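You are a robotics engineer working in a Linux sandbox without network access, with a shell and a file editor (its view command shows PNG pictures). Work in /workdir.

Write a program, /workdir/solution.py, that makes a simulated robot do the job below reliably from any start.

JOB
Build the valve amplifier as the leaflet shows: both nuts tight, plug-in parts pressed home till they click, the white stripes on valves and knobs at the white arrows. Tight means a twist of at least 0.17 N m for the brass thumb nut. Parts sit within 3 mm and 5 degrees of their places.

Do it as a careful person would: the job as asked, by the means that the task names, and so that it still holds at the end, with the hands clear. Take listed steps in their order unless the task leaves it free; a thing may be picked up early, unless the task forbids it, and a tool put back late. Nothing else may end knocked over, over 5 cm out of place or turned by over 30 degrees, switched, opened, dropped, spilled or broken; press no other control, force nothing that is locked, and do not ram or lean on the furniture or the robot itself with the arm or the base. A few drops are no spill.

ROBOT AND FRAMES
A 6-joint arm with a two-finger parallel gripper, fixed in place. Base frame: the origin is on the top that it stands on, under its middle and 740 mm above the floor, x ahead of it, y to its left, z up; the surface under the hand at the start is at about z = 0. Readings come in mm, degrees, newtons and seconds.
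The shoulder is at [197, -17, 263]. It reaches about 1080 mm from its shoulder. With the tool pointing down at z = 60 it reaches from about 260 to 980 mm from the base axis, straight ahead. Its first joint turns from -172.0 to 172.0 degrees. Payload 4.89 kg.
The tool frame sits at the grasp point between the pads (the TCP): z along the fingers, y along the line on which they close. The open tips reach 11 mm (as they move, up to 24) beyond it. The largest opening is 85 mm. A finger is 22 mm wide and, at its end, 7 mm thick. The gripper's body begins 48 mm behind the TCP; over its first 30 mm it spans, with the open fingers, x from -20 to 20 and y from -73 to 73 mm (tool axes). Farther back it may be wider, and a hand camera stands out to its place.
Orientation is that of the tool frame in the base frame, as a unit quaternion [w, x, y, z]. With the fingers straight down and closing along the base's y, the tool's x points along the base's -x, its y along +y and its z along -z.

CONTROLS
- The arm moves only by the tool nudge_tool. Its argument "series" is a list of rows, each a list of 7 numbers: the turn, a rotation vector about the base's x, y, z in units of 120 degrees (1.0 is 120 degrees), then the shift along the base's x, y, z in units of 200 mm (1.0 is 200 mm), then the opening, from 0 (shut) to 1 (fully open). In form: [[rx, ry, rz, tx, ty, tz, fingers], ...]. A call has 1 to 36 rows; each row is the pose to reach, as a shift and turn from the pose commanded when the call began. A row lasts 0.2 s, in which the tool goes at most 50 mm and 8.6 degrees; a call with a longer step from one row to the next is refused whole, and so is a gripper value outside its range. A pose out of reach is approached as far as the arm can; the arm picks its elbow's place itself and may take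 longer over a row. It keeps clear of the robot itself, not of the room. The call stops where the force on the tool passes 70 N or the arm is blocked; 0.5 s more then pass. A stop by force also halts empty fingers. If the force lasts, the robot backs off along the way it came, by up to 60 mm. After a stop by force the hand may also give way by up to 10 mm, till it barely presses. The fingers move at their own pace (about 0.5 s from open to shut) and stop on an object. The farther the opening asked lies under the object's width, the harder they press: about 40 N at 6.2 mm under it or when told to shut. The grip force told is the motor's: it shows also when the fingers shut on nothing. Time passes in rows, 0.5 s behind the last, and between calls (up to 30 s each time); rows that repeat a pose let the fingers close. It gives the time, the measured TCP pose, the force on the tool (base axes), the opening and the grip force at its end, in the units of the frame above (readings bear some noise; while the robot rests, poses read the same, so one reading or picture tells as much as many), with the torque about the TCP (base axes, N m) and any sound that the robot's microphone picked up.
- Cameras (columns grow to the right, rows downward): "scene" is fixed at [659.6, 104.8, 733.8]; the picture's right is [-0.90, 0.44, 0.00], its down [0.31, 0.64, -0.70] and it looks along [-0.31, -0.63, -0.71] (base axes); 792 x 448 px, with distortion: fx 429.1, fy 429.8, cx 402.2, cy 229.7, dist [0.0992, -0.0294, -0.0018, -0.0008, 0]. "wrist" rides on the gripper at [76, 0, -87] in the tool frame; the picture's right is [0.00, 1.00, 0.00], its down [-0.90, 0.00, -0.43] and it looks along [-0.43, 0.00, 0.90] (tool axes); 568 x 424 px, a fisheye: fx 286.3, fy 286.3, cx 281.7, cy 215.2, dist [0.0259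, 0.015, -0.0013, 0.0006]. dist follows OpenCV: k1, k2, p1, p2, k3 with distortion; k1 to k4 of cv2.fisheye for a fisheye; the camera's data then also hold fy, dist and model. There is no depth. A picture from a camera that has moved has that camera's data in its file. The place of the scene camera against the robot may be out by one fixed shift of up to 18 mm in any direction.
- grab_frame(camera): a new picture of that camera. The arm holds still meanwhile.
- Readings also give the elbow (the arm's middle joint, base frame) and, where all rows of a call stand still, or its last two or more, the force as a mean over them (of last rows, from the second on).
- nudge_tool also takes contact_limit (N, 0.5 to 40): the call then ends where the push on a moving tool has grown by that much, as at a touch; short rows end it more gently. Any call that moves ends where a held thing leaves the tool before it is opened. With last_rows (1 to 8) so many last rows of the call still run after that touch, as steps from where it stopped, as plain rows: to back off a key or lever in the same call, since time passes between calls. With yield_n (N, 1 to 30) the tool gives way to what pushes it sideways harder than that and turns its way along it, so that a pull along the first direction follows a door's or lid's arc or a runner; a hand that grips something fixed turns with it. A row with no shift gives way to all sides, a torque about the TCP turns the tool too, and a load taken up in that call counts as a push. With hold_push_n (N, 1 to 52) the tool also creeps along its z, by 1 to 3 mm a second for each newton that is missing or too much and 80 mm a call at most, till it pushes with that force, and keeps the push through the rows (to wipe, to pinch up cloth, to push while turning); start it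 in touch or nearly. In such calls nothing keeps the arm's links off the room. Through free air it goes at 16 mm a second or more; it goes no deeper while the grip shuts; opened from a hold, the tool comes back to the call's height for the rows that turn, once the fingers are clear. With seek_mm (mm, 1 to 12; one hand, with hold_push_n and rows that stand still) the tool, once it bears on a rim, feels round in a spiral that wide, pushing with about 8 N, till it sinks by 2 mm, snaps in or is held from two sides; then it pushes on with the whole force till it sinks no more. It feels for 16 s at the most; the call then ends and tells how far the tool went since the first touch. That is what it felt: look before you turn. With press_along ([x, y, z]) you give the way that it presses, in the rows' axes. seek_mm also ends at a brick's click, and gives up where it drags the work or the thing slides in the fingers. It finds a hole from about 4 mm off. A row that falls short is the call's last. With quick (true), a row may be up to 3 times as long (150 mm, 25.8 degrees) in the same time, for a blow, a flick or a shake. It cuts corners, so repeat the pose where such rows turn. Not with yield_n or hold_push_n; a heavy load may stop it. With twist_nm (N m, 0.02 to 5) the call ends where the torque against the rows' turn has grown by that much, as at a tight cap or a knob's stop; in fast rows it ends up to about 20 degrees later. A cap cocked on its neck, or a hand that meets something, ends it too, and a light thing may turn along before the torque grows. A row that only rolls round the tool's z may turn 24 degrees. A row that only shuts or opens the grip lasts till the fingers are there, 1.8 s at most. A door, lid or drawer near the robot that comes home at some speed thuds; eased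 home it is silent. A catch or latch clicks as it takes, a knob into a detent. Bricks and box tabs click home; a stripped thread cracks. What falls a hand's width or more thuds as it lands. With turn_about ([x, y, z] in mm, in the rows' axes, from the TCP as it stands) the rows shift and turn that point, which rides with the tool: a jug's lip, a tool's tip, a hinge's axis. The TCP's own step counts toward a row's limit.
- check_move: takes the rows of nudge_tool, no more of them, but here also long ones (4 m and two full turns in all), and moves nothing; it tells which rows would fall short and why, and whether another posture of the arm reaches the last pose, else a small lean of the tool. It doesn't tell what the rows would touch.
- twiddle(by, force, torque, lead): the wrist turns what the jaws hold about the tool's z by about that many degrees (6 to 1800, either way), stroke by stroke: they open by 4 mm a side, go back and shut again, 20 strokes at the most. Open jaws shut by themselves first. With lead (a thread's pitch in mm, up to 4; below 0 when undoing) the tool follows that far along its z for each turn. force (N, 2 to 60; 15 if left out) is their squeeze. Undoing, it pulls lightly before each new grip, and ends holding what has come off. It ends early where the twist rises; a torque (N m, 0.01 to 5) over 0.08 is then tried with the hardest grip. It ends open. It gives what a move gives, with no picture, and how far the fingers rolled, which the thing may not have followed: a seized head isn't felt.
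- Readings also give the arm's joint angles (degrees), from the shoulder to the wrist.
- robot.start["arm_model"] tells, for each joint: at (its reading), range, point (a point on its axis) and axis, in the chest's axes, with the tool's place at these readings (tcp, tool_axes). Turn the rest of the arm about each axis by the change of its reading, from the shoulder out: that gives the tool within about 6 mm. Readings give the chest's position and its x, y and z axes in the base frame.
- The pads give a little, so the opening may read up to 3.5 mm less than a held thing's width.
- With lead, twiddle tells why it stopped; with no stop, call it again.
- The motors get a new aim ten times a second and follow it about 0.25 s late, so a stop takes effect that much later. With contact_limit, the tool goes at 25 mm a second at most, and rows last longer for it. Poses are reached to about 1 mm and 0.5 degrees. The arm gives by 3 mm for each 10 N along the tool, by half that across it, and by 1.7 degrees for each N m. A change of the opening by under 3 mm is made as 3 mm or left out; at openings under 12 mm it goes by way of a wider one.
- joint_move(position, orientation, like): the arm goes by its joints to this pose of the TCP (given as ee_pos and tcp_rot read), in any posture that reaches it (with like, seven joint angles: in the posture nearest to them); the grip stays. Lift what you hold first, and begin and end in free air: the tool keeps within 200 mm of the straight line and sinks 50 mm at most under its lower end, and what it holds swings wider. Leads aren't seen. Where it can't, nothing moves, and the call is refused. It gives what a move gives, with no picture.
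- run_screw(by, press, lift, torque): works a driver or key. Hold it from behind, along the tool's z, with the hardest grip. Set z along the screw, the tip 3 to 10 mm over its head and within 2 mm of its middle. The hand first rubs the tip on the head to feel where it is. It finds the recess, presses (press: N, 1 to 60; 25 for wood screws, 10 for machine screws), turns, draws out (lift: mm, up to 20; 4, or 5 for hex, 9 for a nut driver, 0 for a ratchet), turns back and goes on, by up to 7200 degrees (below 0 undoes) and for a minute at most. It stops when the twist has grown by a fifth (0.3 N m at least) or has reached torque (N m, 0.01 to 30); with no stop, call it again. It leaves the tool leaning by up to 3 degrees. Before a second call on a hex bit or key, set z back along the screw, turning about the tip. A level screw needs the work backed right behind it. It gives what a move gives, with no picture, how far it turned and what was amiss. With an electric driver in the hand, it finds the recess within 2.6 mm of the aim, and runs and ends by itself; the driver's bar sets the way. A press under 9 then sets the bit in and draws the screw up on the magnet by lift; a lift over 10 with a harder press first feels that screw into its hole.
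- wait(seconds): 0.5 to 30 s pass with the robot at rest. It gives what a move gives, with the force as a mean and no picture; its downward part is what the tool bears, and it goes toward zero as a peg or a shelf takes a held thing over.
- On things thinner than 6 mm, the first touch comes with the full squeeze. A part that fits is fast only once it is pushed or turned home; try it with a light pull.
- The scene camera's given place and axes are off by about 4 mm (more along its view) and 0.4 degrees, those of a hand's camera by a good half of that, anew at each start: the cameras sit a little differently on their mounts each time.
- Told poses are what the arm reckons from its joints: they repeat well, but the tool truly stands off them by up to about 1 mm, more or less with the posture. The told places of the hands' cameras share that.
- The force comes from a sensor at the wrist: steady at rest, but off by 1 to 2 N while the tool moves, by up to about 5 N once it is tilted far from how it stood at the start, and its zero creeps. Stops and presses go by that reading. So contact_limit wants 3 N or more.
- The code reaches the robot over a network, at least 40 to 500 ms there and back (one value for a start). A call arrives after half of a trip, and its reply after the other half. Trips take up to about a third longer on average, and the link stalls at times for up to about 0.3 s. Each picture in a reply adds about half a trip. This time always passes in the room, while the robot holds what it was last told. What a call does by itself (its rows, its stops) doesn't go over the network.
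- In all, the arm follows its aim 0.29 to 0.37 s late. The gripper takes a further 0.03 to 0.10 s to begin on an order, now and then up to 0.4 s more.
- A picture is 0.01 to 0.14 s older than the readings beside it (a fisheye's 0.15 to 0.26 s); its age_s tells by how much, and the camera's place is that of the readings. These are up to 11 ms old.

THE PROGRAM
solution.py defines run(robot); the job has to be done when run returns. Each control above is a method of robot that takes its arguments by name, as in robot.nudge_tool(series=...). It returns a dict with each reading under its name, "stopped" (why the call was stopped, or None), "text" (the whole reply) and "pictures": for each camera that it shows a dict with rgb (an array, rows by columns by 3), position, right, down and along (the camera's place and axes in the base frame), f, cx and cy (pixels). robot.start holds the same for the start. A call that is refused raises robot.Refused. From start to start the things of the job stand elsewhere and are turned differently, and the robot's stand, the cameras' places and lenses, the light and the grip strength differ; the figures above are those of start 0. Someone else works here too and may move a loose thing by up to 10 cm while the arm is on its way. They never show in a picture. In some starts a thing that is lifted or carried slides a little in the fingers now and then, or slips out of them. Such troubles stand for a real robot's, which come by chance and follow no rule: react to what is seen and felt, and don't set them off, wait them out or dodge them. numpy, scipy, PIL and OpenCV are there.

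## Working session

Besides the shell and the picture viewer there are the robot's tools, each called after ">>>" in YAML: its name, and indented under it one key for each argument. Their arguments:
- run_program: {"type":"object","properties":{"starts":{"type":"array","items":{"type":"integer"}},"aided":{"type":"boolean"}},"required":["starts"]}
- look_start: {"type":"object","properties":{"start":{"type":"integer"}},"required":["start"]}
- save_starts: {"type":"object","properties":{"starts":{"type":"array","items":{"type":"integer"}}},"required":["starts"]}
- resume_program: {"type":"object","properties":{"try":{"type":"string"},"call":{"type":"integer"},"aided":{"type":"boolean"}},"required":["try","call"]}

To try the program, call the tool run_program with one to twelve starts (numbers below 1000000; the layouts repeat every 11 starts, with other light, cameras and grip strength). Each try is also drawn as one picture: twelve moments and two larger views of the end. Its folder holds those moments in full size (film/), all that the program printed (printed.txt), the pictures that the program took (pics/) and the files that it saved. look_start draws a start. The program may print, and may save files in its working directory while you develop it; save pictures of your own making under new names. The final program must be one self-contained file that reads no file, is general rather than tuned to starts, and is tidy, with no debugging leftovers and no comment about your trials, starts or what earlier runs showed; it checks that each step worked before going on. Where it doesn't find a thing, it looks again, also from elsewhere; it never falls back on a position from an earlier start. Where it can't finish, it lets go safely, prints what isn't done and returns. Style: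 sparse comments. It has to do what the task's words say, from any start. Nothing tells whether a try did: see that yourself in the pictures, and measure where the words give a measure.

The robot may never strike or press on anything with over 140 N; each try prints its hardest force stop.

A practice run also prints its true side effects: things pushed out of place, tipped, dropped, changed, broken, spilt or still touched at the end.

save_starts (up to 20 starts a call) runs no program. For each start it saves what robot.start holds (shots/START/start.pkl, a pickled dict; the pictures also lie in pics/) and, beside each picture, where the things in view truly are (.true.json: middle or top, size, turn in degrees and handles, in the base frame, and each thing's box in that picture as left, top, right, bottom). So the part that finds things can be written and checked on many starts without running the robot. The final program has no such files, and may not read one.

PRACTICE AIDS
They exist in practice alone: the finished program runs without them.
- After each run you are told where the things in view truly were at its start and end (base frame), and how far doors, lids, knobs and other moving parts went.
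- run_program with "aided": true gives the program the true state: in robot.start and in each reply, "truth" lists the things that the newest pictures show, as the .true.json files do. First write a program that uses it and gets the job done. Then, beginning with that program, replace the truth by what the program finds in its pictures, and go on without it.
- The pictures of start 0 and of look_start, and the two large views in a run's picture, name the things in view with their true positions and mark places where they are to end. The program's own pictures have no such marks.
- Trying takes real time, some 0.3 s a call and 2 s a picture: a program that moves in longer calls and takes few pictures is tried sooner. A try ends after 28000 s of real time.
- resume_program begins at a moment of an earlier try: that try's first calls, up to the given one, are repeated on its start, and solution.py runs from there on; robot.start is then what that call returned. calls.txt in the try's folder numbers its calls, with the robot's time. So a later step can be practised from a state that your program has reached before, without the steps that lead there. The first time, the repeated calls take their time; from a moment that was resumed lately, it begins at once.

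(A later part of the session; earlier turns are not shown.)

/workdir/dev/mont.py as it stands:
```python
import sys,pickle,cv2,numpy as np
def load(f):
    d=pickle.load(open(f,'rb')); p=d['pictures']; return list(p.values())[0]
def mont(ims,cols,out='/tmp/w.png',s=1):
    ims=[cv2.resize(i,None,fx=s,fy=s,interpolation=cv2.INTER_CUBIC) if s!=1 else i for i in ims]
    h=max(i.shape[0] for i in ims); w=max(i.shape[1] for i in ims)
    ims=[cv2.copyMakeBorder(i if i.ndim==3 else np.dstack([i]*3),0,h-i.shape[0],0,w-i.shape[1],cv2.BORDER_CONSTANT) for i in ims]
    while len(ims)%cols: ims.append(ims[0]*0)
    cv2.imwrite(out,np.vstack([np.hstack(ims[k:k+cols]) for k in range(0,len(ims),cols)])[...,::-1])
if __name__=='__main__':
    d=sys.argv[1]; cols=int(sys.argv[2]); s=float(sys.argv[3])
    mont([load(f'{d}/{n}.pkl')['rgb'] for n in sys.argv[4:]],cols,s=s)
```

```bash
cd /workdir; cat src/e_chassis.py src/f_kinds.py src/g_colour.py src/h_bench.py
```

```text
# ---------------------------------------------------------------- the chassis

SOCKETS = np.array([(0, 0, 73), (72, -10, 73), (-72, -10, 73), (40, -62, 67), (-40, -62, 67)], float)


def spot_chassis(views):
    """The rough pose of the chassis, by the pattern of its five white sockets; and how well it matched."""
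    cell, reach = 2.5, 1000
    ticks = np.arange(-reach, reach, cell)
    plane = np.stack([*np.meshgrid(ticks, ticks), np.full((len(ticks),) * 2, 69.0)], -1)
    r = np.hypot(*np.mgrid[-14:15, -14:15]) * cell
    ring, around = [(k / k.sum()).astype(np.float32) for k in ((r > 9) & (r < 17), (r > 24) & (r < 33))]
    best = (0.0, None)
    for view in views:
        top = sample(view.image.min(-1) + 25, view.project(plane))
        seen = cv2.erode(np.uint8(top > 24), np.ones((25, 25), np.uint8))
        top = np.log(top + 1)
        white = np.tanh(np.maximum(cv2.filter2D(top, -1, ring) - cv2.filter2D(top, -1, around), 0) / 0.7) * seen
        rows, cols = np.nonzero(white > 0.4)
        if not len(rows):
            continue
        for yaw in np.arange(0, 360, 2.0):
            offsets = (SOCKETS @ turn(Z, yaw).T)[:, :2] / cell
            for lead in offsets[[0, 3]]:
                origins = np.c_[cols, rows] - lead
                scores = sample(white, origins[:, None] + offsets).mean(-1)
                i = scores.argmax()
                if scores[i] > best[0]:
                    best = (scores[i], Frame([*(origins[i] * cell - reach), 0], turn(Z, yaw)))
    return best[1], best[0]


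# Rims on the chassis: x, y, z, radius, and whether the bright side is the inner one.
RIMS = np.array([(*s, r, sign) for s in SOCKETS[:3] for r, sign in ((18.7, 1), (10.45, -1))]
                + [(*s, r, sign) for s in SOCKETS[3:] for r, sign in ((16.16, 1), (6.85, -1))]
                + [(x, 58, 70, r, sign) for x in (-43, 43) for r, sign in ((15.9, 1), (13, -1))])


def find_edges(view, points, outward, reach):
    """The strongest step from bright to dark along `outward` near each point: pixels, normals, and which were found."""
    pixels = view.project(points)
    along = unit(view.project(points + 0.1 * np.cross(Z, outward)) - pixels)
    normals = along[:, ::-1] * [1, -1]
    normals *= np.sign(dot(normals, view.project(points + 0.1 * outward) - pixels))[:, None]
    steps = np.arange(-reach - 0.75, reach + 0.76, 0.25)
    profile = ndimage.gaussian_filter1d(sample(view.smooth.min(-1), pixels[:, None] + steps[:, None] * normals[:, None]), 1.5)
    fall = profile[:, :-4] - profile[:, 4:]
    k, i = fall[:, 1:-1].argmax(1) + 1, np.arange(len(points))
    a, b, c = fall[i, k - 1], fall[i, k], fall[i, k + 1]
    offset = steps[k + 2] + 0.125 * (a - c) / np.minimum(a - 2 * b + c, -1e-6)
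    return pixels + offset[:, None] * normals, normals, (b > 8) & (b >= a) & (b >= c) & (sample(view.free, pixels) > 0.99)


def fit_chassis(chassis, views, reaches, calibrate=False, covers=()):
    """Fits the chassis to its rims, and with them the camera's mount. Also gives the share of rims that then fit."""
    ring = heading(np.arange(0, 360, 10.0))
    points = (RIMS[:, None, :3] + RIMS[:, None, 3:4] * ring).reshape(-1, 3)
    outward = (RIMS[:, None, 4:] * ring).reshape(-1, 3)
    state = np.r_[chassis.p[:2], bearing(chassis.R[:, 0]), View.mount if calibrate else []]

    def posed(state):
        if calibrate:
            View.mount = state[3:]
        return Frame([*state[:2], 0], turn(Z, state[2]))

    def misfit(state):
        frame = posed(state)
        return np.concatenate([dot(view.project(frame.world(p)) - pixels, normals) for view, p, pixels, normals in edges]
                              + [state[3:6] * 0.1, state[6:]])

    for reach in reaches:
        frame, edges, total = posed(state), [], 0
        for view in views:
            world = frame.world(points)
            pixels, normals, found = find_edges(view, world, outward @ frame.R.T, reach)
            in_sight = sample(view.free, view.project(world)) > 0.99
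            for cover in covers:
                line = world + unit(view.eye.p - world) * np.arange(0, 140, 7.0)[:, None, None]
                in_sight &= cover.distance(line).min(0) > 1
            found &= in_sight
            total += in_sight.sum()
            edges.append((view, points[found], pixels[found], normals[found]))
        if total < 60:
            return chassis, None
        fit = least_squares(misfit, state, loss='cauchy', f_scale=0.12 * reach + 0.1, max_nfev=12)
        state = fit.x
    return posed(state), (np.abs(fit.fun[:len(fit.fun) - len(state) + 3]) < 0.8).sum() / total


# ---------------------------------------------------------------- the parts

class Kind:
    """A round part: stacked drums (radius, low, high, colour) from its foot up, the last one perhaps domed."""

    def __init__(self, name, drums, rims, seats, hold, face=(), domed=False, keyed=False, nest=None):
        self.name, self.drums, self.face, self.domed, self.keyed, self.nest = name, drums, face, domed, keyed, nest
        self.rims, self.seats, self.hold = np.array(rims, float), np.array(seats, float), hold
        self.radius = max(drum[0] for drum in drums)
        self.length = drums[-1][2] + domed * drums[-1][0]
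        self.width = 2 * max(r for r, low, high, _ in drums if low <= hold <= high)
        self.skin = self.shown = None

    def within(self, points, margin):
        r, z = np.hypot(points[..., 0], points[..., 1]), points[..., 2]
        inside = np.any([(r < radius - margin) & (z > low + margin) & (z < high - margin) for radius, low, high, _ in self.drums], 0)
        radius, _, high, _ = self.drums[-1]
        return inside | self.domed & (np.hypot(r, z - high) < radius - margin)

    def hidden(self, points, eye):
        return self.within(points + unit(eye - points) * np.arange(1.0, 80, 1.5)[:, None, None], 0.25).any(0)

    def prepare(self):
        """For views from every 6 degrees off the axis: points spread over what shows, their colours, and which edges show."""
        self.skin, self.shown = [], []
        steps = np.linspace(-1, 1, 61)
        for angle in np.radians(np.arange(0.5, 181, 6)):
            sight, across = np.array([np.sin(angle), 0, np.cos(angle)]), np.array([np.cos(angle), 0, -np.sin(angle)])
            a, b = grid(steps * (self.radius * abs(sight[2]) + self.length / 2 * abs(sight[0])), steps[::2] * self.radius)
            depth = np.arange(1, -1, -0.01)[:, None, None] * np.hypot(self.length / 2, self.radius)
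            path = self.length / 2 * Z + a[:, None] * across + b[:, None] * Y + depth * sight
            inside = self.within(path, 0)
            points = path[inside.argmax(0), np.arange(len(a))][inside.any(0)]
            colours = np.full(len(points), self.drums[-1][3])
            for _, low, high, colour in self.drums:
                colours[(points[:, 2] >= low) & (points[:, 2] <= high)] = colour
            on_face = (points[:, 2] > self.length - 0.8) | (points[:, 2] < 0.8)
            for radius, colour in self.face:
                colours[on_face & (norm(points[:, :2]) < radius)] = colour
            keep = np.nonzero(colours != OPEN)[0]
            keep = keep[(np.arange(96) * 0.618034 % 1 * len(keep)).astype(int)]
            self.skin.append((points[keep], colours[keep]))
            eye = self.length / 2 * Z + 220 * sight
            points, _, real = self.outline(eye[None])
            self.shown.append(real[0] & ~self.hidden(points[0], eye))
        self.skin, self.shown = [np.array(column) for column in zip(*self.skin)], np.array(self.shown)

    def outline(self, eyes):
        """Edge points and their tangents in the part's frame, for eyes in its x-z plane."""
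        ring, n = heading(np.arange(7.5, 360, 15)), len(eyes)
        points = [np.broadcast_to(r * ring + z * Z, (n, 24, 3)) for r, z in self.rims]
        tangents = [np.broadcast_to(np.cross(Z, ring), (n, 24, 3))] * len(points)
        for radius, low, high, colour in self.drums:
            if high - low > 12 and colour != OPEN:
                heights = np.arange(low + 2, high - 1, 4.0)[:, None] * Z
                angle = np.degrees(np.arccos(np.minimum(radius / np.maximum(eyes[:, :1], 1e-3), 1)))
                points += [radius * heading(side * angle) + heights for side in (1, -1)]
                tangents += [np.broadcast_to(Z, points[-1].shape)] * 2
        real = [np.broadcast_to(eyes[:, :1] > 2 * self.radius if t.ndim and t[0, 0, 2] else True, t.shape[:2]) for t in tangents]
        if self.domed:
            radius, _, high, _ = self.drums[-1]
            sight = unit(eyes - high * Z)[:, None]
            spokes = ring[:, :1] * np.cross(Y, sight) + ring[:, 1:2] * Y
            points.append(high * Z + radius * (spokes + sight * radius / norm(eyes - high * Z)[:, None, None]))
            tangents.append(np.cross(sight, spokes))
            real.append(spokes[..., 2] > -0.2)
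        return [np.concatenate(column, 1) for column in (points, tangents, real)]


OPEN, TABLE, SHADE, FOAM, BLACK, GLASS, STEEL, ORANGE, BAND, BRASS, RED, BLUE, GREEN, RUST, WHITE = range(-1, 14)

TRANSFORMER = Kind('ring transformer', [(27, 0, 6, ORANGE), (27.4, 6, 22, BAND), (27, 22, 28, ORANGE)],
                   [(27, 26.5), (27.4, 22), (27.4, 6), (8.5, 26.5)], [(105, 50, 58), (-105, 50, 58)], 14, face=[(9, OPEN)])
PLATE = Kind('clamp plate', [(20.5, 0, 2.5, STEEL), (10, 2.5, 11, STEEL)],
             [(20.5, 2.5), (10, 11), (3.2, 11)], [(105, 50, 86), (-105, 50, 86)], 7, face=[(3, BLACK)])
NUT = Kind('thumb nut', [(12, 0, 14, BRASS)], [(12, 14), (12, 0), (3, 14)], [(105, 50, 97), (-105, 50, 97)], 7, face=[(3, OPEN)])
FUSE = Kind('fuse carrier', [(3, 0, 16, OPEN), (7.8, 16, 28, GREEN)], [(7.8, 28), (7.8, 16)], [(0, 64, 58)], 22, nest=4)
CAPACITOR = Kind('capacitor', [(12.5, 0, 45, BLUE)], [(12.5, 45), (10.5, 45), (12.5, 0)], [(43, 58, 58), (-43, 58, 58)], 33,
                 face=[(10.5, STEEL)])
RECTIFIER = Kind('rectifier', [(9, 0, 14, OPEN), (16, 14, 32, RUST), (14.5, 32, 87.5, GLASS)], [(16, 14), (16, 32)],
                 [(0, 0, 59)], 74, domed=True, keyed=True, nest=6)
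POWER = Kind('power valve', [(9, 0, 14, OPEN), (16, 14, 32, BLACK), (14.5, 32, 77.5, GLASS)], [(16, 14), (16, 32)],
             [(72, -10, 59), (-72, -10, 59)], 66, domed=True, keyed=True, nest=6)
DRIVER = Kind('driver valve', [(5, 0, 7, OPEN), (10.5, 7, 46.5, GLASS)], [(10.5, 7)], [(40, -62, 60), (-40, -62, 60)], 38,
              domed=True, nest=13)
RING = Kind('damper ring', [(15.3, 0, 12, RED)], [(15.3, 12), (11, 12), (15.3, 0)], [(40, -62, 67), (-40, -62, 67)], 6,
            face=[(11, OPEN)])
KNOB = Kind('knob', [(14, 0, 18, BLACK)], [(14, 18), (14, 0)], [(115, -60, 61), (-115, -60, 61)], 10, keyed=True)
STEPS = [TRANSFORMER, PLATE, NUT, FUSE, CAPACITOR, RECTIFIER, POWER, DRIVER, RING, KNOB]


def facing(kind, feet, axes, eye):
    """Frames of parts with their x toward the eye, the eye in them, and the index of that view."""
    height = dot(eye - feet, axes)
    side = eye - feet - height[:, None] * axes + 1e-3
    u = unit(side)
    index = np.round(np.degrees(np.arctan2(norm(side), height - kind.length / 2)) / 6).astype(int)
    return Frame(feet, np.stack([u, np.cross(axes, u), axes], -1)), np.c_[norm(side), 0 * height, height], index


# ---------------------------------------------------------------- colours

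# Against the table, in logarithms: brightness and its spread; red and blue over green, with their spread along and
# across that hue; local contrast and its spread.
PAINTS = {
    TABLE: (-0.06, 0.10, 0.001, -0.005, 0.020, 0.012, -3.8, 0.7),
    SHADE: (-0.35, 0.20, 0.001, -0.008, 0.025, 0.014, -3.3, 0.8),
    FOAM: (-0.75, 0.17, -0.068, 0.150, 0.025, 0.014, -3.5, 0.6),
    BLACK: (-1.35, 0.42, -0.030, 0.085, 0.060, 0.025, -1.7, 0.9),
    GLASS: (-0.68, 0.25, -0.040, 0.055, 0.040, 0.018, -2.1, 0.5),
    STEEL: (-0.45, 0.32, -0.045, 0.045, 0.060, 0.025, -2.4, 0.8),
    ORANGE: (-0.90, 0.28, 0.490, -0.490, 0.170, 0.050, -2.6, 1.2),
    BAND: (-0.70, 0.25, 0.170, -0.440, 0.170, 0.090, -2.2, 0.9),
    BRASS: (-0.72, 0.35, 0.170, -0.700, 0.270, 0.050, -2.0, 0.9),
    RED: (-0.75, 0.30, 0.580, 0.000, 0.210, 0.040, -1.6, 0.9),
    BLUE: (-0.85, 0.30, -0.120, 0.320, 0.150, 0.040, -2.1, 0.9),
    GREEN: (-0.75, 0.28, -0.450, -0.240, 0.180, 0.040, -1.9, 0.9),
    RUST: (-0.90, 0.35, 0.380, -0.170, 0.190, 0.070, -1.9, 0.9),
    WHITE: (0.00, 0.22, -0.030, 0.090, 0.060, 0.025, -2.2, 1.2),
}


def tones(view):
    logs = np.log(cv2.GaussianBlur(view.image, (0, 0), 0.8) + 10)
    level = logs.mean(-1)
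    contrast = np.sqrt(np.maximum(cv2.GaussianBlur(level ** 2, (0, 0), 1.5) - cv2.GaussianBlur(level, (0, 0), 1.5) ** 2, 0))
    return np.dstack([level, logs[..., 0] - logs[..., 1], logs[..., 2] - logs[..., 1], np.log(contrast + 0.01)])


def likeness(tone, paint):
    """Log-likelihood that these tones show that paint."""
    level, level_spread, red, blue, along, across, contrast, contrast_spread = PAINTS[paint]
    u, v = unit([red, blue]).tolist()
    a, b = tone[..., 1] - red, tone[..., 2] - blue
    far = (((tone[..., 0] - level) / level_spread) ** 2 + ((a * u + b * v) / along) ** 2 + ((b * u - a * v) / across) ** 2
           + ((tone[..., 3] - contrast) / contrast_spread) ** 2)
    return -4.5 * np.log1p(far / 5) - float(np.log(level_spread * along * across * contrast_spread))


# ---------------------------------------------------------------- what stays on the table

FOAM_SIZE = np.array([95.0, 58.5, 20.0])
NESTS = np.array([(x, y, 20) for x in (-70, 0, 70) for y in (-34, 34)], float)
CELL = 4.0


def chassis_box(chassis):
    return Box(chassis, (-157, -98, 0), (158, 93, 62))


def mean_over(views, images, points, blocks=()):
    """The mean of what the views show at these points, and how many of them see each."""
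    total = seen = 0
    for view, image in zip(views, images):
        pixels = view.project(points)
        clear = sample(view.free, pixels)
        for block in blocks:
            clear = clear * (block.hit_by(view.eye.p, unit(points - view.eye.p)) > norm(points - view.eye.p))
        total, seen = total + sample(image, pixels) * clear, seen + clear
    return total / np.maximum(seen, 0.5), seen


def table_tone(chassis, views):
    x, y = grid(np.arange(-400, 401, 15), np.arange(-400, 401, 15))
    points = chassis.world(np.c_[x, y, 0 * x][(np.abs(x) > 200) | (np.abs(y) > 140)])
    found = np.concatenate([sample(tones(view), view.project(points))[sample(view.free, view.project(points)) > 0.99] for view in views])
    return np.float32([*np.median(found[found[:, 0] > np.median(found[:, 0])], 0)[:3], 0])


def find_leaflet(chassis, views):
    """The leaflet leans 30 degrees back; it is found by the print on it, matched between pairs of views."""
    sift = cv2.SIFT_create(1500)
    marks = []
    for view in views:
        grey = cv2.resize(cv2.cvtColor(view.rgb, cv2.COLOR_RGB2GRAY), None, fx=1.5, fy=1.5)
        keys, notes = sift.detectAndCompute(grey, cv2.resize(np.uint8(view.free), grey.shape[::-1]))
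        if len(keys) > 10:
            marks.append((view.eye.p, view.rays((np.array([key.pt for key in keys]) + 0.5) / 1.5 - 0.5), notes))
    points = [np.zeros((0, 3))]
    for i, (a, rays_a, notes_a) in enumerate(marks):
        for b, rays_b, notes_b in marks[:i]:
            pairs = [(m.queryIdx, m.trainIdx) for m, n in cv2.BFMatcher().knnMatch(notes_a, notes_b, 2) if m.distance < 0.8 * n.distance]
            if pairs:
                u, v = rays_a[np.array(pairs)[:, 0]], rays_b[np.array(pairs)[:, 1]]
                n = np.cross(u, v)
                ahead = dot(np.cross(b - a, v), n) / (dot(n, n) + 1e-9)
                good = (np.abs(unit(n) @ (b - a)) < 2.5) & (norm(n) > 0.12) & (ahead > 50) & (ahead < 800)
                points.append((a + u * ahead[:, None])[good])
    points = np.concatenate(points)
    points = points[(points[:, 2] > 12) & (points[:, 2] < 280) & (chassis_box(chassis).distance(points) > 45) & (PEDESTAL.distance(points) > 30)]
    best = (11, None)
    for yaw in np.arange(0, 360, 1.0):
        depth = points @ heading(yaw) + points[:, 2] * np.tan(np.radians(30))
        near = np.abs(depth[:, None] - depth[::max(1, len(depth) // 200)]) < 3
        if len(depth) and near.sum(0).max() > best[0]:
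            on = near[:, near.sum(0).argmax()]
            best = (on.sum(), Frame(heading(yaw) * np.median(depth[on]), turn(Z, yaw) @ turn(Y, -30.0)), points[on])
    if best[1] is None:
        return None
    _, sheet, points = best
    across = np.sort(sheet.local(points)[:, 1])
    first = across[np.argmax(np.searchsorted(across, across + 415) - np.arange(len(across)))]
    last = across[across <= first + 415][-1]
    return Box(sheet, (-30, min(first, last - 415) - 6, 0), (2, max(last, first + 415) + 6, 304))


def find_foam(share, seen, corner):
    """The foam block, from a map of where its top shows."""
    inside = np.where(seen > 0.5, share - 0.35, 0.05).astype(np.float32)
    spot = np.stack(np.meshgrid(*[np.arange(-31, 32) * CELL] * 2), -1)
    best = (0.25 * FOAM_SIZE[0] * FOAM_SIZE[1] * 4 / CELL ** 2, None)
    for yaw in np.arange(0, 180, 1.0):
        q = np.abs(spot @ turn(Z, yaw)[:2, :2])
        match = cv2.filter2D(inside, -1, np.clip((FOAM_SIZE[:2] - 3 - q).min(-1) / CELL + 0.5, 0, 1).astype(np.float32))
        if match.max() > best[0]:
            row, col = np.unravel_index(match.argmax(), match.shape)
            a, b = match[row, col - 1:col + 2], match[row - 1:row + 2, col]
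            nudge = [(m[0] - m[-1]) / (2 * (m[0] + m[-1] - 2 * m.max()) - 1e-6) if len(m) == 3 else 0 for m in (a, b)]
            best = (match.max(), Frame(corner + CELL * np.r_[col + nudge[0], row + nudge[1], 0], turn(Z, yaw)))
    return best[1]


class Bench:
    """What is known of the table and the things on it."""

    def __init__(self, chassis, views):
        self.chassis, self.parts, self.foam = chassis, [], None
        self.tone, self.leaflet = table_tone(chassis, views), find_leaflet(chassis, views)
        self.corner = chassis.p - [880, 880, 0]
        ticks = np.arange(0, 1760, CELL)
        self.cells = self.corner + np.stack([*np.meshgrid(ticks, ticks), np.zeros((len(ticks),) * 2)], -1)
        paints = [np.argmax([likeness(tone, paint) for paint in PAINTS] + [np.full(tone.shape[:2], 3.0)], 0)
                  for tone in (tones(view) - self.tone for view in views)]
        share, seen = mean_over(views, [np.float32(paint == FOAM) for paint in paints], self.cells + 20 * Z, self.blocks())
        self.foam = find_foam(share * (self.in_reach(self.cells) & (seen > 1.5)), seen, self.corner)
        share, _ = mean_over(views, [np.float32(paint <= SHADE) for paint in paints], self.cells, self.blocks())
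        table = np.uint8((share > 0.5) | np.any([block.distance(self.cells + 5 * Z) < 0 for block in self.blocks()], 0))
        table = cv2.morphologyEx(table, cv2.MORPH_OPEN, np.ones((3, 3), np.uint8))
        table = cv2.morphologyEx(table, cv2.MORPH_CLOSE, cv2.getStructuringElement(cv2.MORPH_ELLIPSE, (35, 35)))
        labels = cv2.connectedComponents(table)[1]
        self.margin = cv2.distanceTransform(np.uint8(labels == labels[len(ticks) // 2, len(ticks) // 2]), cv2.DIST_L2, 5) * CELL

    @staticmethod
    def in_reach(points):
        return norm(points[..., :2] - SHOULDER[:2]) < 1150

    def inland(self, points):
        """How far these points lie from the table's edge."""
        return sample(self.margin, (points - self.corner)[..., :2] / CELL)

    def foam_box(self):
        return Box(self.foam, FOAM_SIZE * [-1, -1, 0], FOAM_SIZE)

    def blocks(self):
        return [chassis_box(self.chassis), PEDESTAL] + [self.leaflet] * bool(self.leaflet) + ([self.foam_box()] if self.foam else [])
```

```bash
cd /workdir; cat src/i_find.py src/z_survey_test.py dev/lib.py /tmp/t.py
```

```text
# ---------------------------------------------------------------- finding parts

class Part:
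    def __init__(self, kind, foot, axis=Z, score=0.0):
        self.kind, self.foot, self.axis, self.score = kind, np.array(foot, float), np.array(axis, float), score
        self.stripe, self.seat = None, None

    @property
    def middle(self):
        return self.foot + self.axis * self.kind.length / 2

    @property
    def frame(self):
        return Frame(self.foot, swing(Z, self.axis))

    def solids(self):
        kind = self.kind
        return [Drum(self.frame, r, low, kind.length if i == len(kind.drums) - 1 else high) for i, (r, low, high, _) in enumerate(kind.drums)]


class Sight:
    """A view weighed against what should lie behind the parts in it."""

    def __init__(self, view, bench):
        self.view, self.eye, self.tone, self.odds = view, view.eye.p, tones(view) - bench.tone, {}
        self.logs = np.log(view.smooth + 25)
        rows, cols = view.free.shape
        rays = view.rays(np.stack(np.meshgrid(np.arange(0.5, cols, 2), np.arange(0.5, rows, 2)), -1))
        to_table = np.where(rays[..., 2] < -0.05, -self.eye[2] / np.minimum(rays[..., 2], -0.05), 9000)
        hits = np.array([to_table] + [block.hit_by(self.eye, rays) for block in bench.blocks()])
        points = self.eye + rays * hits.min(0)[..., None]
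        table = (hits.argmin(0) == 0) & (bench.inland(points) > 0)
        dark, foam = hits.argmin(0) == 2, np.zeros_like(table)
        if bench.foam:
            dark |= hits.argmin(0) == len(hits) - 1
            foam = (hits.argmin(0) == len(hits) - 1) & (points[..., 2] > 19.9) & (norm(points[..., None, :] - bench.foam.world(NESTS)).min(-1) > 11)

        def full(image):
            return cv2.resize(np.float32(image), (cols, rows), interpolation=cv2.INTER_NEAREST)

        self.depth = cv2.dilate(full(hits.min(0)), None)
        like = {paint: likeness(self.tone, paint) for paint in (TABLE, SHADE, FOAM, BLACK, GLASS, STEEL, RUST, WHITE)}
        table, foam, dark = [cv2.erode(full(mask), np.ones((7, 7))) > 0 for mask in (table, foam, dark)]
        self.ground = np.select([table, foam, dark], [np.maximum(like[TABLE], like[SHADE]), like[FOAM], np.maximum(like[FOAM], like[BLACK])],
                                np.max(list(like.values()), 0))
        self.plain = np.float32(table | dark)
        self.open = view.free

    def favours(self, paint):
        if paint not in self.odds:
            self.odds[paint] = np.clip(likeness(self.tone, paint) - np.maximum(self.ground, 2.5), -3, 3).astype(np.float32)
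        return self.odds[paint]

    def claim(self, parts):
        """Leaves out what these parts cover."""
        self.open = self.view.free.copy()
        ring = heading(np.arange(0, 360, 30.0))
        for part in parts:
            for solid in part.solids():
                rims = [(solid.radius + 1) * ring + (solid.middle + end * solid.half) * Z for end in (-1, 1)]
                points = solid.frame.world(np.concatenate(rims))
                if (self.view.eye.local(points)[:, 2] > 10).all():
                    cv2.fillConvexPoly(self.open, cv2.convexHull(np.int32(np.round(self.view.project(points)))), 0)

    def shows(self, points, pixels):
        return sample(self.open, pixels) * (norm(points - self.eye) < sample(self.depth, pixels) + 6)


def match(kind, feet, axes, sights, samples=96, edges=True):
    """How well parts at these poses explain the colours and the edges in the pictures."""
    sums = np.zeros((4, len(feet)))
    middles = feet + axes * kind.length / 2
    for sight in sights:
        view = sight.view
        centre = view.project(middles)
        i = np.nonzero((np.abs(centre - view.K[:2, 2]) < view.K[:2, 2] + 15).all(-1))[0]
        if not len(i):
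            continue
        weight = np.minimum(300 / norm(middles[i] - sight.eye), 1.5) ** 2
        frames, eyes, index = facing(kind, feet[i], axes[i], sight.eye)
        if samples:
            points, paints = frames.world(kind.skin[0][index, :samples]), kind.skin[1][index, :samples]
            pixels = view.project(points)
            shown = sight.shows(points, pixels)
            odds = sum((paints == paint) * sample(sight.favours(paint), pixels) for paint in np.unique(paints))
            sums[:2, i] += weight * [(odds * shown).mean(1), (shown * (0.4 + 0.6 * sample(sight.plain, pixels))).mean(1)]
        if edges:
            points, tangents, _ = kind.outline(eyes)
            points, ahead = frames.world(points), frames.world(points + 0.1 * tangents)
            pixels = view.project(points)
            shown = sight.shows(points, pixels) * kind.shown[index] / kind.shown[index].sum(1, keepdims=True)
            along = 0.8 * unit(view.project(ahead) - pixels)
            across, lengthwise = [norm(sample(sight.logs, pixels + d) - sample(sight.logs, pixels - d)) for d in (along[..., ::-1] * [1, -1], along)]
            sums[2:, i] += weight * [(np.log((across + 0.06) / (0.7 * lengthwise + 0.06)) * shown).sum(1), shown.sum(1)]
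    return sums[0] / (sums[1] + 0.15), sums[2] / (sums[3] + 0.15)


def climb(rate, starts, spreads, rounds, tries):
    """Random hill climbing from several starts at once; `rate` scores rows of parameters."""
    rng, best = np.random.default_rng(0), np.array(starts, float)
    for k in range(rounds):
        steps = rng.standard_normal((len(best), tries // 2, best.shape[1])) * spreads * 0.72 ** k
        trials = best[:, None] + np.concatenate([steps, -steps, 0 * steps[:, :1]], 1)
        scores = rate(trials.reshape(-1, best.shape[1])).reshape(len(best), -1)
        order = np.argsort(-scores, 1)[:, :3]
        best = np.einsum('k,nkd->nd', [0.6, 0.25, 0.15], np.take_along_axis(trials, order[..., None], 1))
    return best, rate(best)


def unsupported(kind, feet, axes, bench):
    """How far parts at these poses float above what could bear them, or sink into it."""
    lying = np.sqrt(np.maximum(1 - axes[:, 2] ** 2, 0))
    gaps = [feet[:, 2] + axes[:, 2] * z - r * lying for r, low, high, _ in kind.drums for z in (low, high)]
    if kind.domed:
        gaps.append(feet[:, 2] + axes[:, 2] * kind.drums[-1][2] - kind.drums[-1][0])
    radius = min(kind.drums[-1][0], kind.length / 2)
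    core = feet + axes * np.linspace(radius, kind.length - radius, 4)[:, None, None]
    gaps += [block.distance(core).min(0) - radius for block in bench.blocks()]
    return np.abs(np.min(gaps, 0))


def refine(parts, bench, sights, spread, free, rounds=8):
    """Fits parts of one kind to the pictures: sliding them level, or with all their freedom."""
    kind = parts[0].kind

    def posed(rows):
        axes = unit(rows[:, 3:] / kind.length * 2)
        return rows[:, :3] - axes * kind.length / 2, axes

    def rate(rows):
        colour, edge = match(kind, *posed(rows), sights, 48)
        return colour + 3 * edge - (0.15 * np.maximum(unsupported(kind, *posed(rows), bench) - 2, 0) if free else 0)

    spreads = spread * (np.array([1, 1, 1, 1.2, 1.2, 1.2]) if free else np.array([1, 1, 0, 0, 0, 0]))
    rows, scores = climb(rate, [np.r_[part.middle, part.axis * kind.length / 2] for part in parts], spreads, rounds, 36 if free else 14)
    return [Part(kind, foot, axis, score) for foot, axis, score in zip(*posed(rows), scores)]


def rests(kind, bench, toppled):
    """The ways in which a part may rest: tilt, height of its middle, and the cells where it may."""
    cells, half = bench.cells, kind.length / 2
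    over_chassis = chassis_box(bench.chassis).distance(cells + 30 * Z) < 0
    foam = bench.foam_box().distance(cells + 10 * Z) if bench.foam else np.full(cells.shape[:2], 999)
    table = (bench.margin > 0) & ~over_chassis & (foam > 0) & bench.in_reach(cells)
    ways = [(0, half, table)] + [(0, half + 20, foam < 0)] * (not kind.domed)
    if toppled:
        ways += [(90, kind.radius - 1, table), (90, kind.radius + 19, foam < 0)]
        if kind.length > 2 * kind.radius:
            near = (foam < 50) | (chassis_box(bench.chassis).distance(cells + 30 * Z) < 50) & ~over_chassis
            ways += [(t, half * np.cos(np.radians(t)) + 0.6 * kind.radius * np.sin(np.radians(t)), near) for t in (45, 70)]
    return ways


def search(kind, bench, sights, near=None, within=0, toppled=False, keep=6):
    """The likeliest poses of a part of that kind, best first."""
    if kind.skin is None:
        kind.prepare()
    paints = [drum[3] for drum in kind.drums if drum[3] != OPEN] + [paint for _, paint in kind.face if paint == STEEL]
    hints = [np.float32(np.max([sight.favours(paint) for paint in paints], 0) > 0.3) * sight.open for sight in sights]
    area = np.ones(bench.margin.shape, bool) if near is None else norm(bench.cells[..., :2] - near[:2]) < within
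    middles, axes = [], []
    if kind.nest and bench.foam:
        middles.append(bench.foam.world(NESTS) + (kind.nest - 20 + kind.length / 2) * Z)
        middles[0] = middles[0][np.ones(6, bool) if near is None else norm(middles[0][:, :2] - near[:2]) < within]
        axes.append(np.tile(Z, (len(middles[0]), 1)))
    for tilt, height, allowed in rests(kind, bench, toppled):
        share, allowed = np.zeros(area.shape, np.float32), allowed & area
        if allowed.any():
            share[allowed] = mean_over([sight.view for sight in sights], hints, bench.cells[allowed] + height * Z)[0]
        if kind is RING:
            share = cv2.dilate(share, np.ones((7, 7)))
        spots = bench.cells[allowed & (share > max(0.3 if tilt == 0 else 0.45, np.sort(share.ravel())[-900]))] + height * Z
        ways = turn(Z, np.arange(0, 360, 15.0) if tilt else np.zeros(1)) @ turn(Y, float(tilt)) @ Z
        middles.append(np.repeat(spots, len(ways), 0))
        axes.append(np.tile(ways, (len(spots), 1)))
    middles, axes = np.concatenate(middles), np.concatenate(axes)
    for samples, count in ((10, 1500), (48, 1500)):
        if not len(middles):
            return []
        scores = match(kind, middles - axes * kind.length / 2, axes, sights, samples, edges=samples > 10)
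        order = np.argsort(-scores[0] - 1.5 * scores[1] - 0.3 * (axes[:, 2] > 0.99))[:count]
        middles, axes = middles[order], axes[order]
    seeds = []
    for middle, axis in zip(middles, axes):
        if len(seeds) < keep and all(norm(middle - seed.middle) > 20 or axis @ seed.axis < 0.6 for seed in seeds):
            seeds.append(Part(kind, middle - axis * kind.length / 2, axis))
    found = []
    for free in (False, True):
        group = [seed for seed in seeds if (seed.axis[2] < 0.99) == free]
        found += refine(group, bench, sights, 3, free) if group else []
    return sorted(found, key=lambda part: -part.score + 0.4 * (part.axis[2] < 0.99))


def take_stock(bench, sights, kinds):
    """Adds the parts of these kinds that the bench still lacks."""
    for kind in kinds:
        for _ in range(len(kind.seats) - sum(part.kind is kind for part in bench.parts)):
            for sight in sights:
                sight.claim(bench.parts)
            found = search(kind, bench, sights, toppled=kind.domed)
            if not found or found[0].score < 1.0:
                break
            bench.parts.append(found[0])
            print(kind.name, found[0].middle.round(1), found[0].axis.round(2), np.round([f.score for f in found[:4]], 1), np.round(match(kind, found[0].foot[None], found[0].axis[None], sights), 2).ravel()) if DEBUG else None


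BY_PLAINNESS = [TRANSFORMER, CAPACITOR, FUSE, NUT, RING, RECTIFIER, POWER, KNOB, PLATE, DRIVER]
DEBUG = False

import pickle
UNKNOWN = Box(Frame([0, 0, 0]), (-2000, -2000, -100), (2000, 2000, 275))

def survey_poses(chassis, count, obstacles):
    x, y = grid(np.arange(-700, 701, 40), np.arange(-700, 701, 40))
    cells = chassis.p + np.c_[x, y, 0 * x]
    reach = norm(cells[:, :2] - SHOULDER[:2])
    cells = cells[(np.hypot(x, y) < 640) & (reach < 1080) & (PEDESTAL.distance(cells) > 0)]
    worth = np.interp(norm(cells - chassis.p), [350, 640], [1, 0.35])
    x, y, yaw = grid(np.arange(-360, 361, 60), np.arange(-360, 361, 60), [90, 135, 180, 225, 270])
    p = chassis.p + np.c_[x, y, 345 + 0 * x]
    poses = Frame(p, downward(bearing(p - SHOULDER) + yaw))
    poses = poses[(np.hypot(x, y) < 370) & (clearance(poses, 85, obstacles)[0] > 15)]
    eyes = poses @ CAMERA
    c = (cells - eyes.p[:, None]) @ eyes.R
    up, side = np.degrees(np.arctan2(-c[..., 1], c[..., 2])), np.degrees(np.arctan2(c[..., 0], np.hypot(c[..., 1], c[..., 2])))
    good = (up < 38) & (np.abs(side) < 47) & ((up > -7) | (up > -30) & (np.abs(side) < 15))
    good = good * (430 / norm(c)) ** 1.5
    chosen = []
    for _ in range(count):
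        i = (good @ worth).argmax()
        chosen.append(i)
        worth = worth * (1 - 0.5 * good[i])
        good[norm(eyes.p - eyes.p[i]) < 70] = 0
    return [poses[i] for i in chosen]

def run(robot):
    arm = Arm(robot)
    chassis, score = spot_chassis([View(robot.start['pictures']['scene'])])
    arm.line(Frame([*arm.pose.p[:2], max(345, arm.pose.p[2])], arm.pose.R))
    obstacles = [UNKNOWN, Walls([(60, 0, 260), (*chassis.p[:2], 500)])]
    poses = survey_poses(chassis, 14, obstacles); out = []
    while poses:
        i = np.argmin([norm((joints(f) - joints(arm.pose)) * [2, 1, 1, 1, 1, 1]) for f in poses])
        arm.travel(poses.pop(i), obstacles)
        d = robot.grab_frame(camera='wrist')
        out.append((d['pictures']['wrist'], arm.pose.p, arm.pose.R, arm.opening, d.get('truth')))
    pickle.dump((robot.start, out), open('survey.pkl', 'wb'))
    print(arm.reading['clock'])
import pickle,glob,json,sys,time,os
for f in sorted(glob.glob('/workdir/src/[a-y]_*.py')): exec(compile(open(f).read(),f,'exec'))
np.set_printoptions(suppress=True,linewidth=200,precision=2)
sys.path.insert(0,'/workdir/dev')
from mont import mont
def shot(k): return pickle.load(open(f'/workdir/shots/{k}/start.pkl','rb'))
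def truth(k):
    T=[]
    for f in glob.glob(f'/workdir/shots/*/pics/*.true.json'):
        if int(f.split('/')[3])%11==k%11:
            for t in json.load(open(f))['things']:
                if not any(u['name']==t['name'] and norm(np.subtract(u['centre'],t['centre']))<8 for u in T): T.append(t)
    return T
def survey(k):
    f=sorted(glob.glob(f'/workdir/runs/01[01]_start{k}/survey.pkl'))[-1]; st,out=pickle.load(open(f,'rb'))
    T=[]
    for tr in [st['truth']]+[o[4] for o in out]:
        for t in tr:
            if not any(u['name']==t['name'] and norm(np.subtract(u['centre'],t['centre']))<8 for u in T): T.append(t)
    return st,[View(o[0],Frame(o[1],o[2]),o[3]) for o in out],T
def oldview(run,n):
    d=pickle.load(open(f'/workdir/runs/{run}/{n}.pkl','rb'))
    return View(d['pictures']['wrist'],Frame(*d['ee']) if 'ee' in d else None,d.get('opening',85))
def crop(v,P,mm,size=260,gamma=0.7):
    P=np.array(P,float); w=unit(P-v.eye.p); a=unit(np.cross(v.eye.R[:,1],w)); b=np.cross(w,a); t=np.linspace(-mm,mm,size)
    m=v.project(P+t[None,:,None]*a+t[:,None,None]*b).astype(np.float32)
    im=(255*(cv2.remap(v.rgb,m,None,cv2.INTER_CUBIC)/255)**gamma).astype(np.uint8)
    def to(Q):
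        d=unit(np.asarray(Q)-v.eye.p); q=v.eye.p+d*(dot(P-v.eye.p,w)/(d@w))[...,None]-P
        return (np.stack([q@a,q@b],-1)/mm+1)*(size-1)/2
    return im,to
KN={'ring t':TRANSFORMER,'clamp ':PLATE,'brass ':NUT,'fuse c':FUSE,'blue c':CAPACITOR,'rectif':RECTIFIER,'power ':POWER,'driver':DRIVER,'red da':RING,'black ':KNOB}
def chassis_of(k):
    p,R,m=pickle.load(open('/workdir/dev/chassis.pkl','rb'))[k]; View.mount=m; return Frame(p,R)
exec(open('/workdir/dev/lib.py').read())
DEBUG=len(sys.argv)==2
for k in map(int,sys.argv[1:]):
    st,V,T=survey(k); F=chassis_of(k); t0=time.time(); B=Bench(F,V); t1=time.time(); S=[Sight(v,B) for v in V]; t2=time.time()
    take_stock(B,S,BY_PLAINNESS); print('L',k,len(B.parts),B.foam.p,bearing(B.foam.R[:,0]),np.round([t1-t0,t2-t1,time.time()-t2],1)); o=[]
    for p in B.parts:
        c=[t for t in T if KN.get(t['name'][:6]) is p.kind]; t=min(c,key=lambda t:norm(p.middle-t['centre'])) if c else None
        o.append(f"{p.kind.name[:4]}:{p.score:.1f}/"+(f"{norm(p.middle-t['centre']):.0f}" if t and norm(p.middle-t['centre'])<15 else f"{p.middle.round()}")+(f"t{between(p.axis,Z):.0f}" if p.axis[2]<.99 else ''))
    print(*o); pickle.dump([(p.kind.name,p.foot,p.axis) for p in B.parts],open(f'/tmp/parts{k}.pkl','wb'))
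```

View /workdir/start0/pics/000_scene.png

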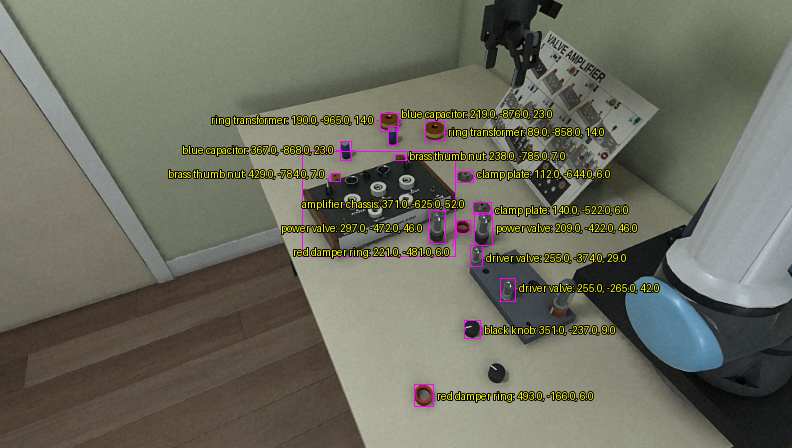

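```bash
cd /workdir; ls runs; ls runs/009_start11 runs/009_start0 runs/008_start0 runs/004_start0 | tr '\n' ' '; cat dev/mont.py; python3 - <<'E'
import json
t=json.load(open('/workdir/shots/0/pics/000_scene.true.json'))
for k,v in t.items():
    if k!='things': print(k,v)
for x in t['things']: print(x)
E
```

```text
002_start3
003_start0
004_start0
006_start0
007_start0
008_start0
009_start0
009_start11
010_start0
010_start1
010_start10
010_start2
010_start3
010_start4
010_start5
010_start6
010_start7
010_start8
010_start9
011_start2
011_start3
011_start6
011_start7
runs/004_start0: c0.pkl c1.pkl c2.pkl c3.pkl c4.pkl c5.pkl c6.pkl calls.txt cap0.pkl cap1.pkl d0.pkl d1.pkl d2.pkl d3.pkl d4.pkl d5.pkl drv.pkl film film.png fuse0.pkl fuse1.pkl knob0.pkl knob1.pkl nut0.pkl nut1.pkl pics pl0.pkl pl1.pkl printed.txt pw.pkl pwb.pkl pwc.pkl rect.pkl rectb.pkl ring0.pkl ring1.pkl solution.py tr0.pkl tr1.pkl  runs/008_start0: calls.txt f0.pkl f12.pkl f25.pkl f40.pkl f55.pkl f70.pkl f85.pkl film film.png nut0_a.pkl nut0_b.pkl nut0_c.pkl nut0_d.pkl nut0_f.pkl nut0_g0.pkl pics pl0_a.pkl pl0_b.pkl pl0_c.pkl pl0_d.pkl pl0_e.pkl printed.txt solution.py tr0_a.pkl tr0_b.pkl tr0_c.pkl tr0_d.pkl tr0_e.pkl  runs/009_start0: ca_a.pkl ca_b.pkl ca_c.pkl ca_d.pkl ca_e.pkl calls.txt film film.png fu_a.pkl fu_b.pkl fu_c.pkl fu_d.pkl fu_e.pkl pics printed.txt re_a.pkl re_b.pkl re_c.pkl re_d.pkl re_e.pkl solution.py  runs/009_start11: calls.txt dr_a.pkl dr_b.pkl dr_c.pkl dr_d.pkl dr_e.pkl film film.png kn_a.pkl kn_b.pkl kn_c.pkl kn_d.pkl kn_e.pkl pics printed.txt pw_a.pkl pw_b.pkl pw_c.pkl pw_d.pkl pw_e.pkl ri_a.pkl ri_b.pkl ri_c.pkl ri_d.pkl ri_e.pkl solution.py import sys,pickle,cv2,numpy as np
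def load(f):
    d=pickle.load(open(f,'rb')); p=d['pictures']; return list(p.values())[0]
def mont(ims,cols,out='/tmp/w.png',s=1):
    ims=[cv2.resize(i,None,fx=s,fy=s,interpolation=cv2.INTER_CUBIC) if s!=1 else i for i in ims]
    h=max(i.shape[0] for i in ims); w=max(i.shape[1] for i in ims)
    ims=[cv2.copyMakeBorder(i if i.ndim==3 else np.dstack([i]*3),0,h-i.shape[0],0,w-i.shape[1],cv2.BORDER_CONSTANT) for i in ims]
    while len(ims)%cols: ims.append(ims[0]*0)
    cv2.imwrite(out,np.vstack([np.hstack(ims[k:k+cols]) for k in range(0,len(ims),cols)])[...,::-1])
if __name__=='__main__':
    d=sys.argv[1]; cols=int(sys.argv[2]); s=float(sys.argv[3])
    mont([load(f'{d}/{n}.pkl')['rgb'] for n in sys.argv[4:]],cols,s=s)
time_s 0.0
{'name': 'amplifier chassis', 'centre': [371.0, -625.0, 52.0], 'size': [314.0, 190.0, 103.0], 'yaw': -177.0, 'tilt': 0, 'foot_top_z': [0.0, 103.0], 'box': [302, 151, 455, 256]}
{'name': 'ring transformer', 'centre': [190.0, -965.0, 14.0], 'size': [54.0, 54.0, 28.0], 'yaw': -25.0, 'tilt': 0, 'foot_top_z': [0.0, 28.0], 'box': [380, 113, 398, 131]}
{'name': 'clamp plate', 'centre': [140.0, -522.0, 6.0], 'size': [41.0, 41.0, 11.0], 'yaw': -172.0, 'tilt': 0, 'foot_top_z': [0.0, 11.0], 'box': [473, 202, 491, 214]}
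{'name': 'ring transformer', 'centre': [89.0, -858.0, 14.0], 'size': [54.0, 54.0, 28.0], 'yaw': -10.0, 'tilt': 0, 'foot_top_z': [0.0, 28.0], 'box': [425, 121, 444, 140]}
{'name': 'clamp plate', 'centre': [112.0, -644.0, 6.0], 'size': [41.0, 41.0, 11.0], 'yaw': -136.0, 'tilt': 0, 'foot_top_z': [0.0, 11.0], 'box': [457, 171, 473, 182]}
{'name': 'red damper ring', 'centre': [493.0, -166.0, 6.0], 'size': [31.0, 29.0, 12.0], 'yaw': -84.0, 'tilt': 0, 'foot_top_z': [0.0, 12.0], 'box': [414, 384, 433, 406]}
{'name': 'red damper ring', 'centre': [221.0, -481.0, 6.0], 'size': [31.0, 29.0, 12.0], 'yaw': 99.0, 'tilt': 0, 'foot_top_z': [0.0, 12.0], 'box': [456, 220, 470, 233]}
{'name': 'brass thumb nut', 'centre': [429.0, -784.0, 7.0], 'size': [23.0, 23.0, 14.0], 'yaw': -50.0, 'tilt': 0, 'foot_top_z': [0.0, 14.0], 'box': [331, 173, 340, 181]}
{'name': 'brass thumb nut', 'centre': [238.0, -785.0, 7.0], 'size': [23.0, 23.0, 14.0], 'yaw': -158.0, 'tilt': 0, 'foot_top_z': [0.0, 14.0], 'box': [395, 154, 405, 160]}
{'name': 'power valve', 'centre': [297.0, -472.0, 46.0], 'size': [32.0, 32.0, 92.0], 'yaw': 20.0, 'tilt': 0, 'foot_top_z': [0.0, 92.0], 'box': [429, 210, 445, 243]}
{'name': 'driver valve', 'centre': [255.0, -374.0, 29.0], 'size': [21.0, 21.0, 57.0], 'yaw': 103.0, 'tilt': 0, 'foot_top_z': [0.0, 57.0], 'box': [470, 245, 482, 266]}
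{'name': 'blue capacitor', 'centre': [367.0, -868.0, 23.0], 'size': [25.0, 25.0, 45.0], 'yaw': -78.0, 'tilt': 0, 'foot_top_z': [0.0, 45.0], 'box': [340, 141, 351, 160]}
{'name': 'black knob', 'centre': [351.0, -237.0, 9.0], 'size': [28.0, 28.0, 18.0], 'yaw': 80.0, 'tilt': 0, 'foot_top_z': [0.0, 18.0], 'box': [464, 320, 480, 338]}
{'name': 'power valve', 'centre': [209.0, -422.0, 46.0], 'size': [32.0, 32.0, 92.0], 'yaw': -73.0, 'tilt': 0, 'foot_top_z': [0.0, 92.0], 'box': [474, 212, 492, 245]}
{'name': 'driver valve', 'centre': [255.0, -265.0, 42.0], 'size': [21.0, 21.0, 57.0], 'yaw': 90.0, 'tilt': 0, 'foot_top_z': [13.0, 70.0], 'box': [500, 278, 515, 301]}
{'name': 'blue capacitor', 'centre': [219.0, -876.0, 23.0], 'size': [25.0, 25.0, 45.0], 'yaw': -107.0, 'tilt': 0, 'foot_top_z': [0.0, 45.0], 'box': [388, 126, 397, 145]}
```

```bash
cd /workdir; python3 - <<'E'
import sys; sys.path.insert(0,'dev')
from mont import *
N=[('008_start0','tr0_c'),('008_start0','pl0_c'),('008_start0','nut0_c'),('009_start0','fu_c'),('009_start0','ca_c'),('009_start11','pw_c'),('009_start11','dr_c'),('009_start11','ri_c'),('009_start11','kn_c')]
mont([load(f'runs/{a}/{b}.pkl')['rgb'][170:424,134:434] for a,b in N],3,s=1.6)
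E
```

```text
(no output)
```

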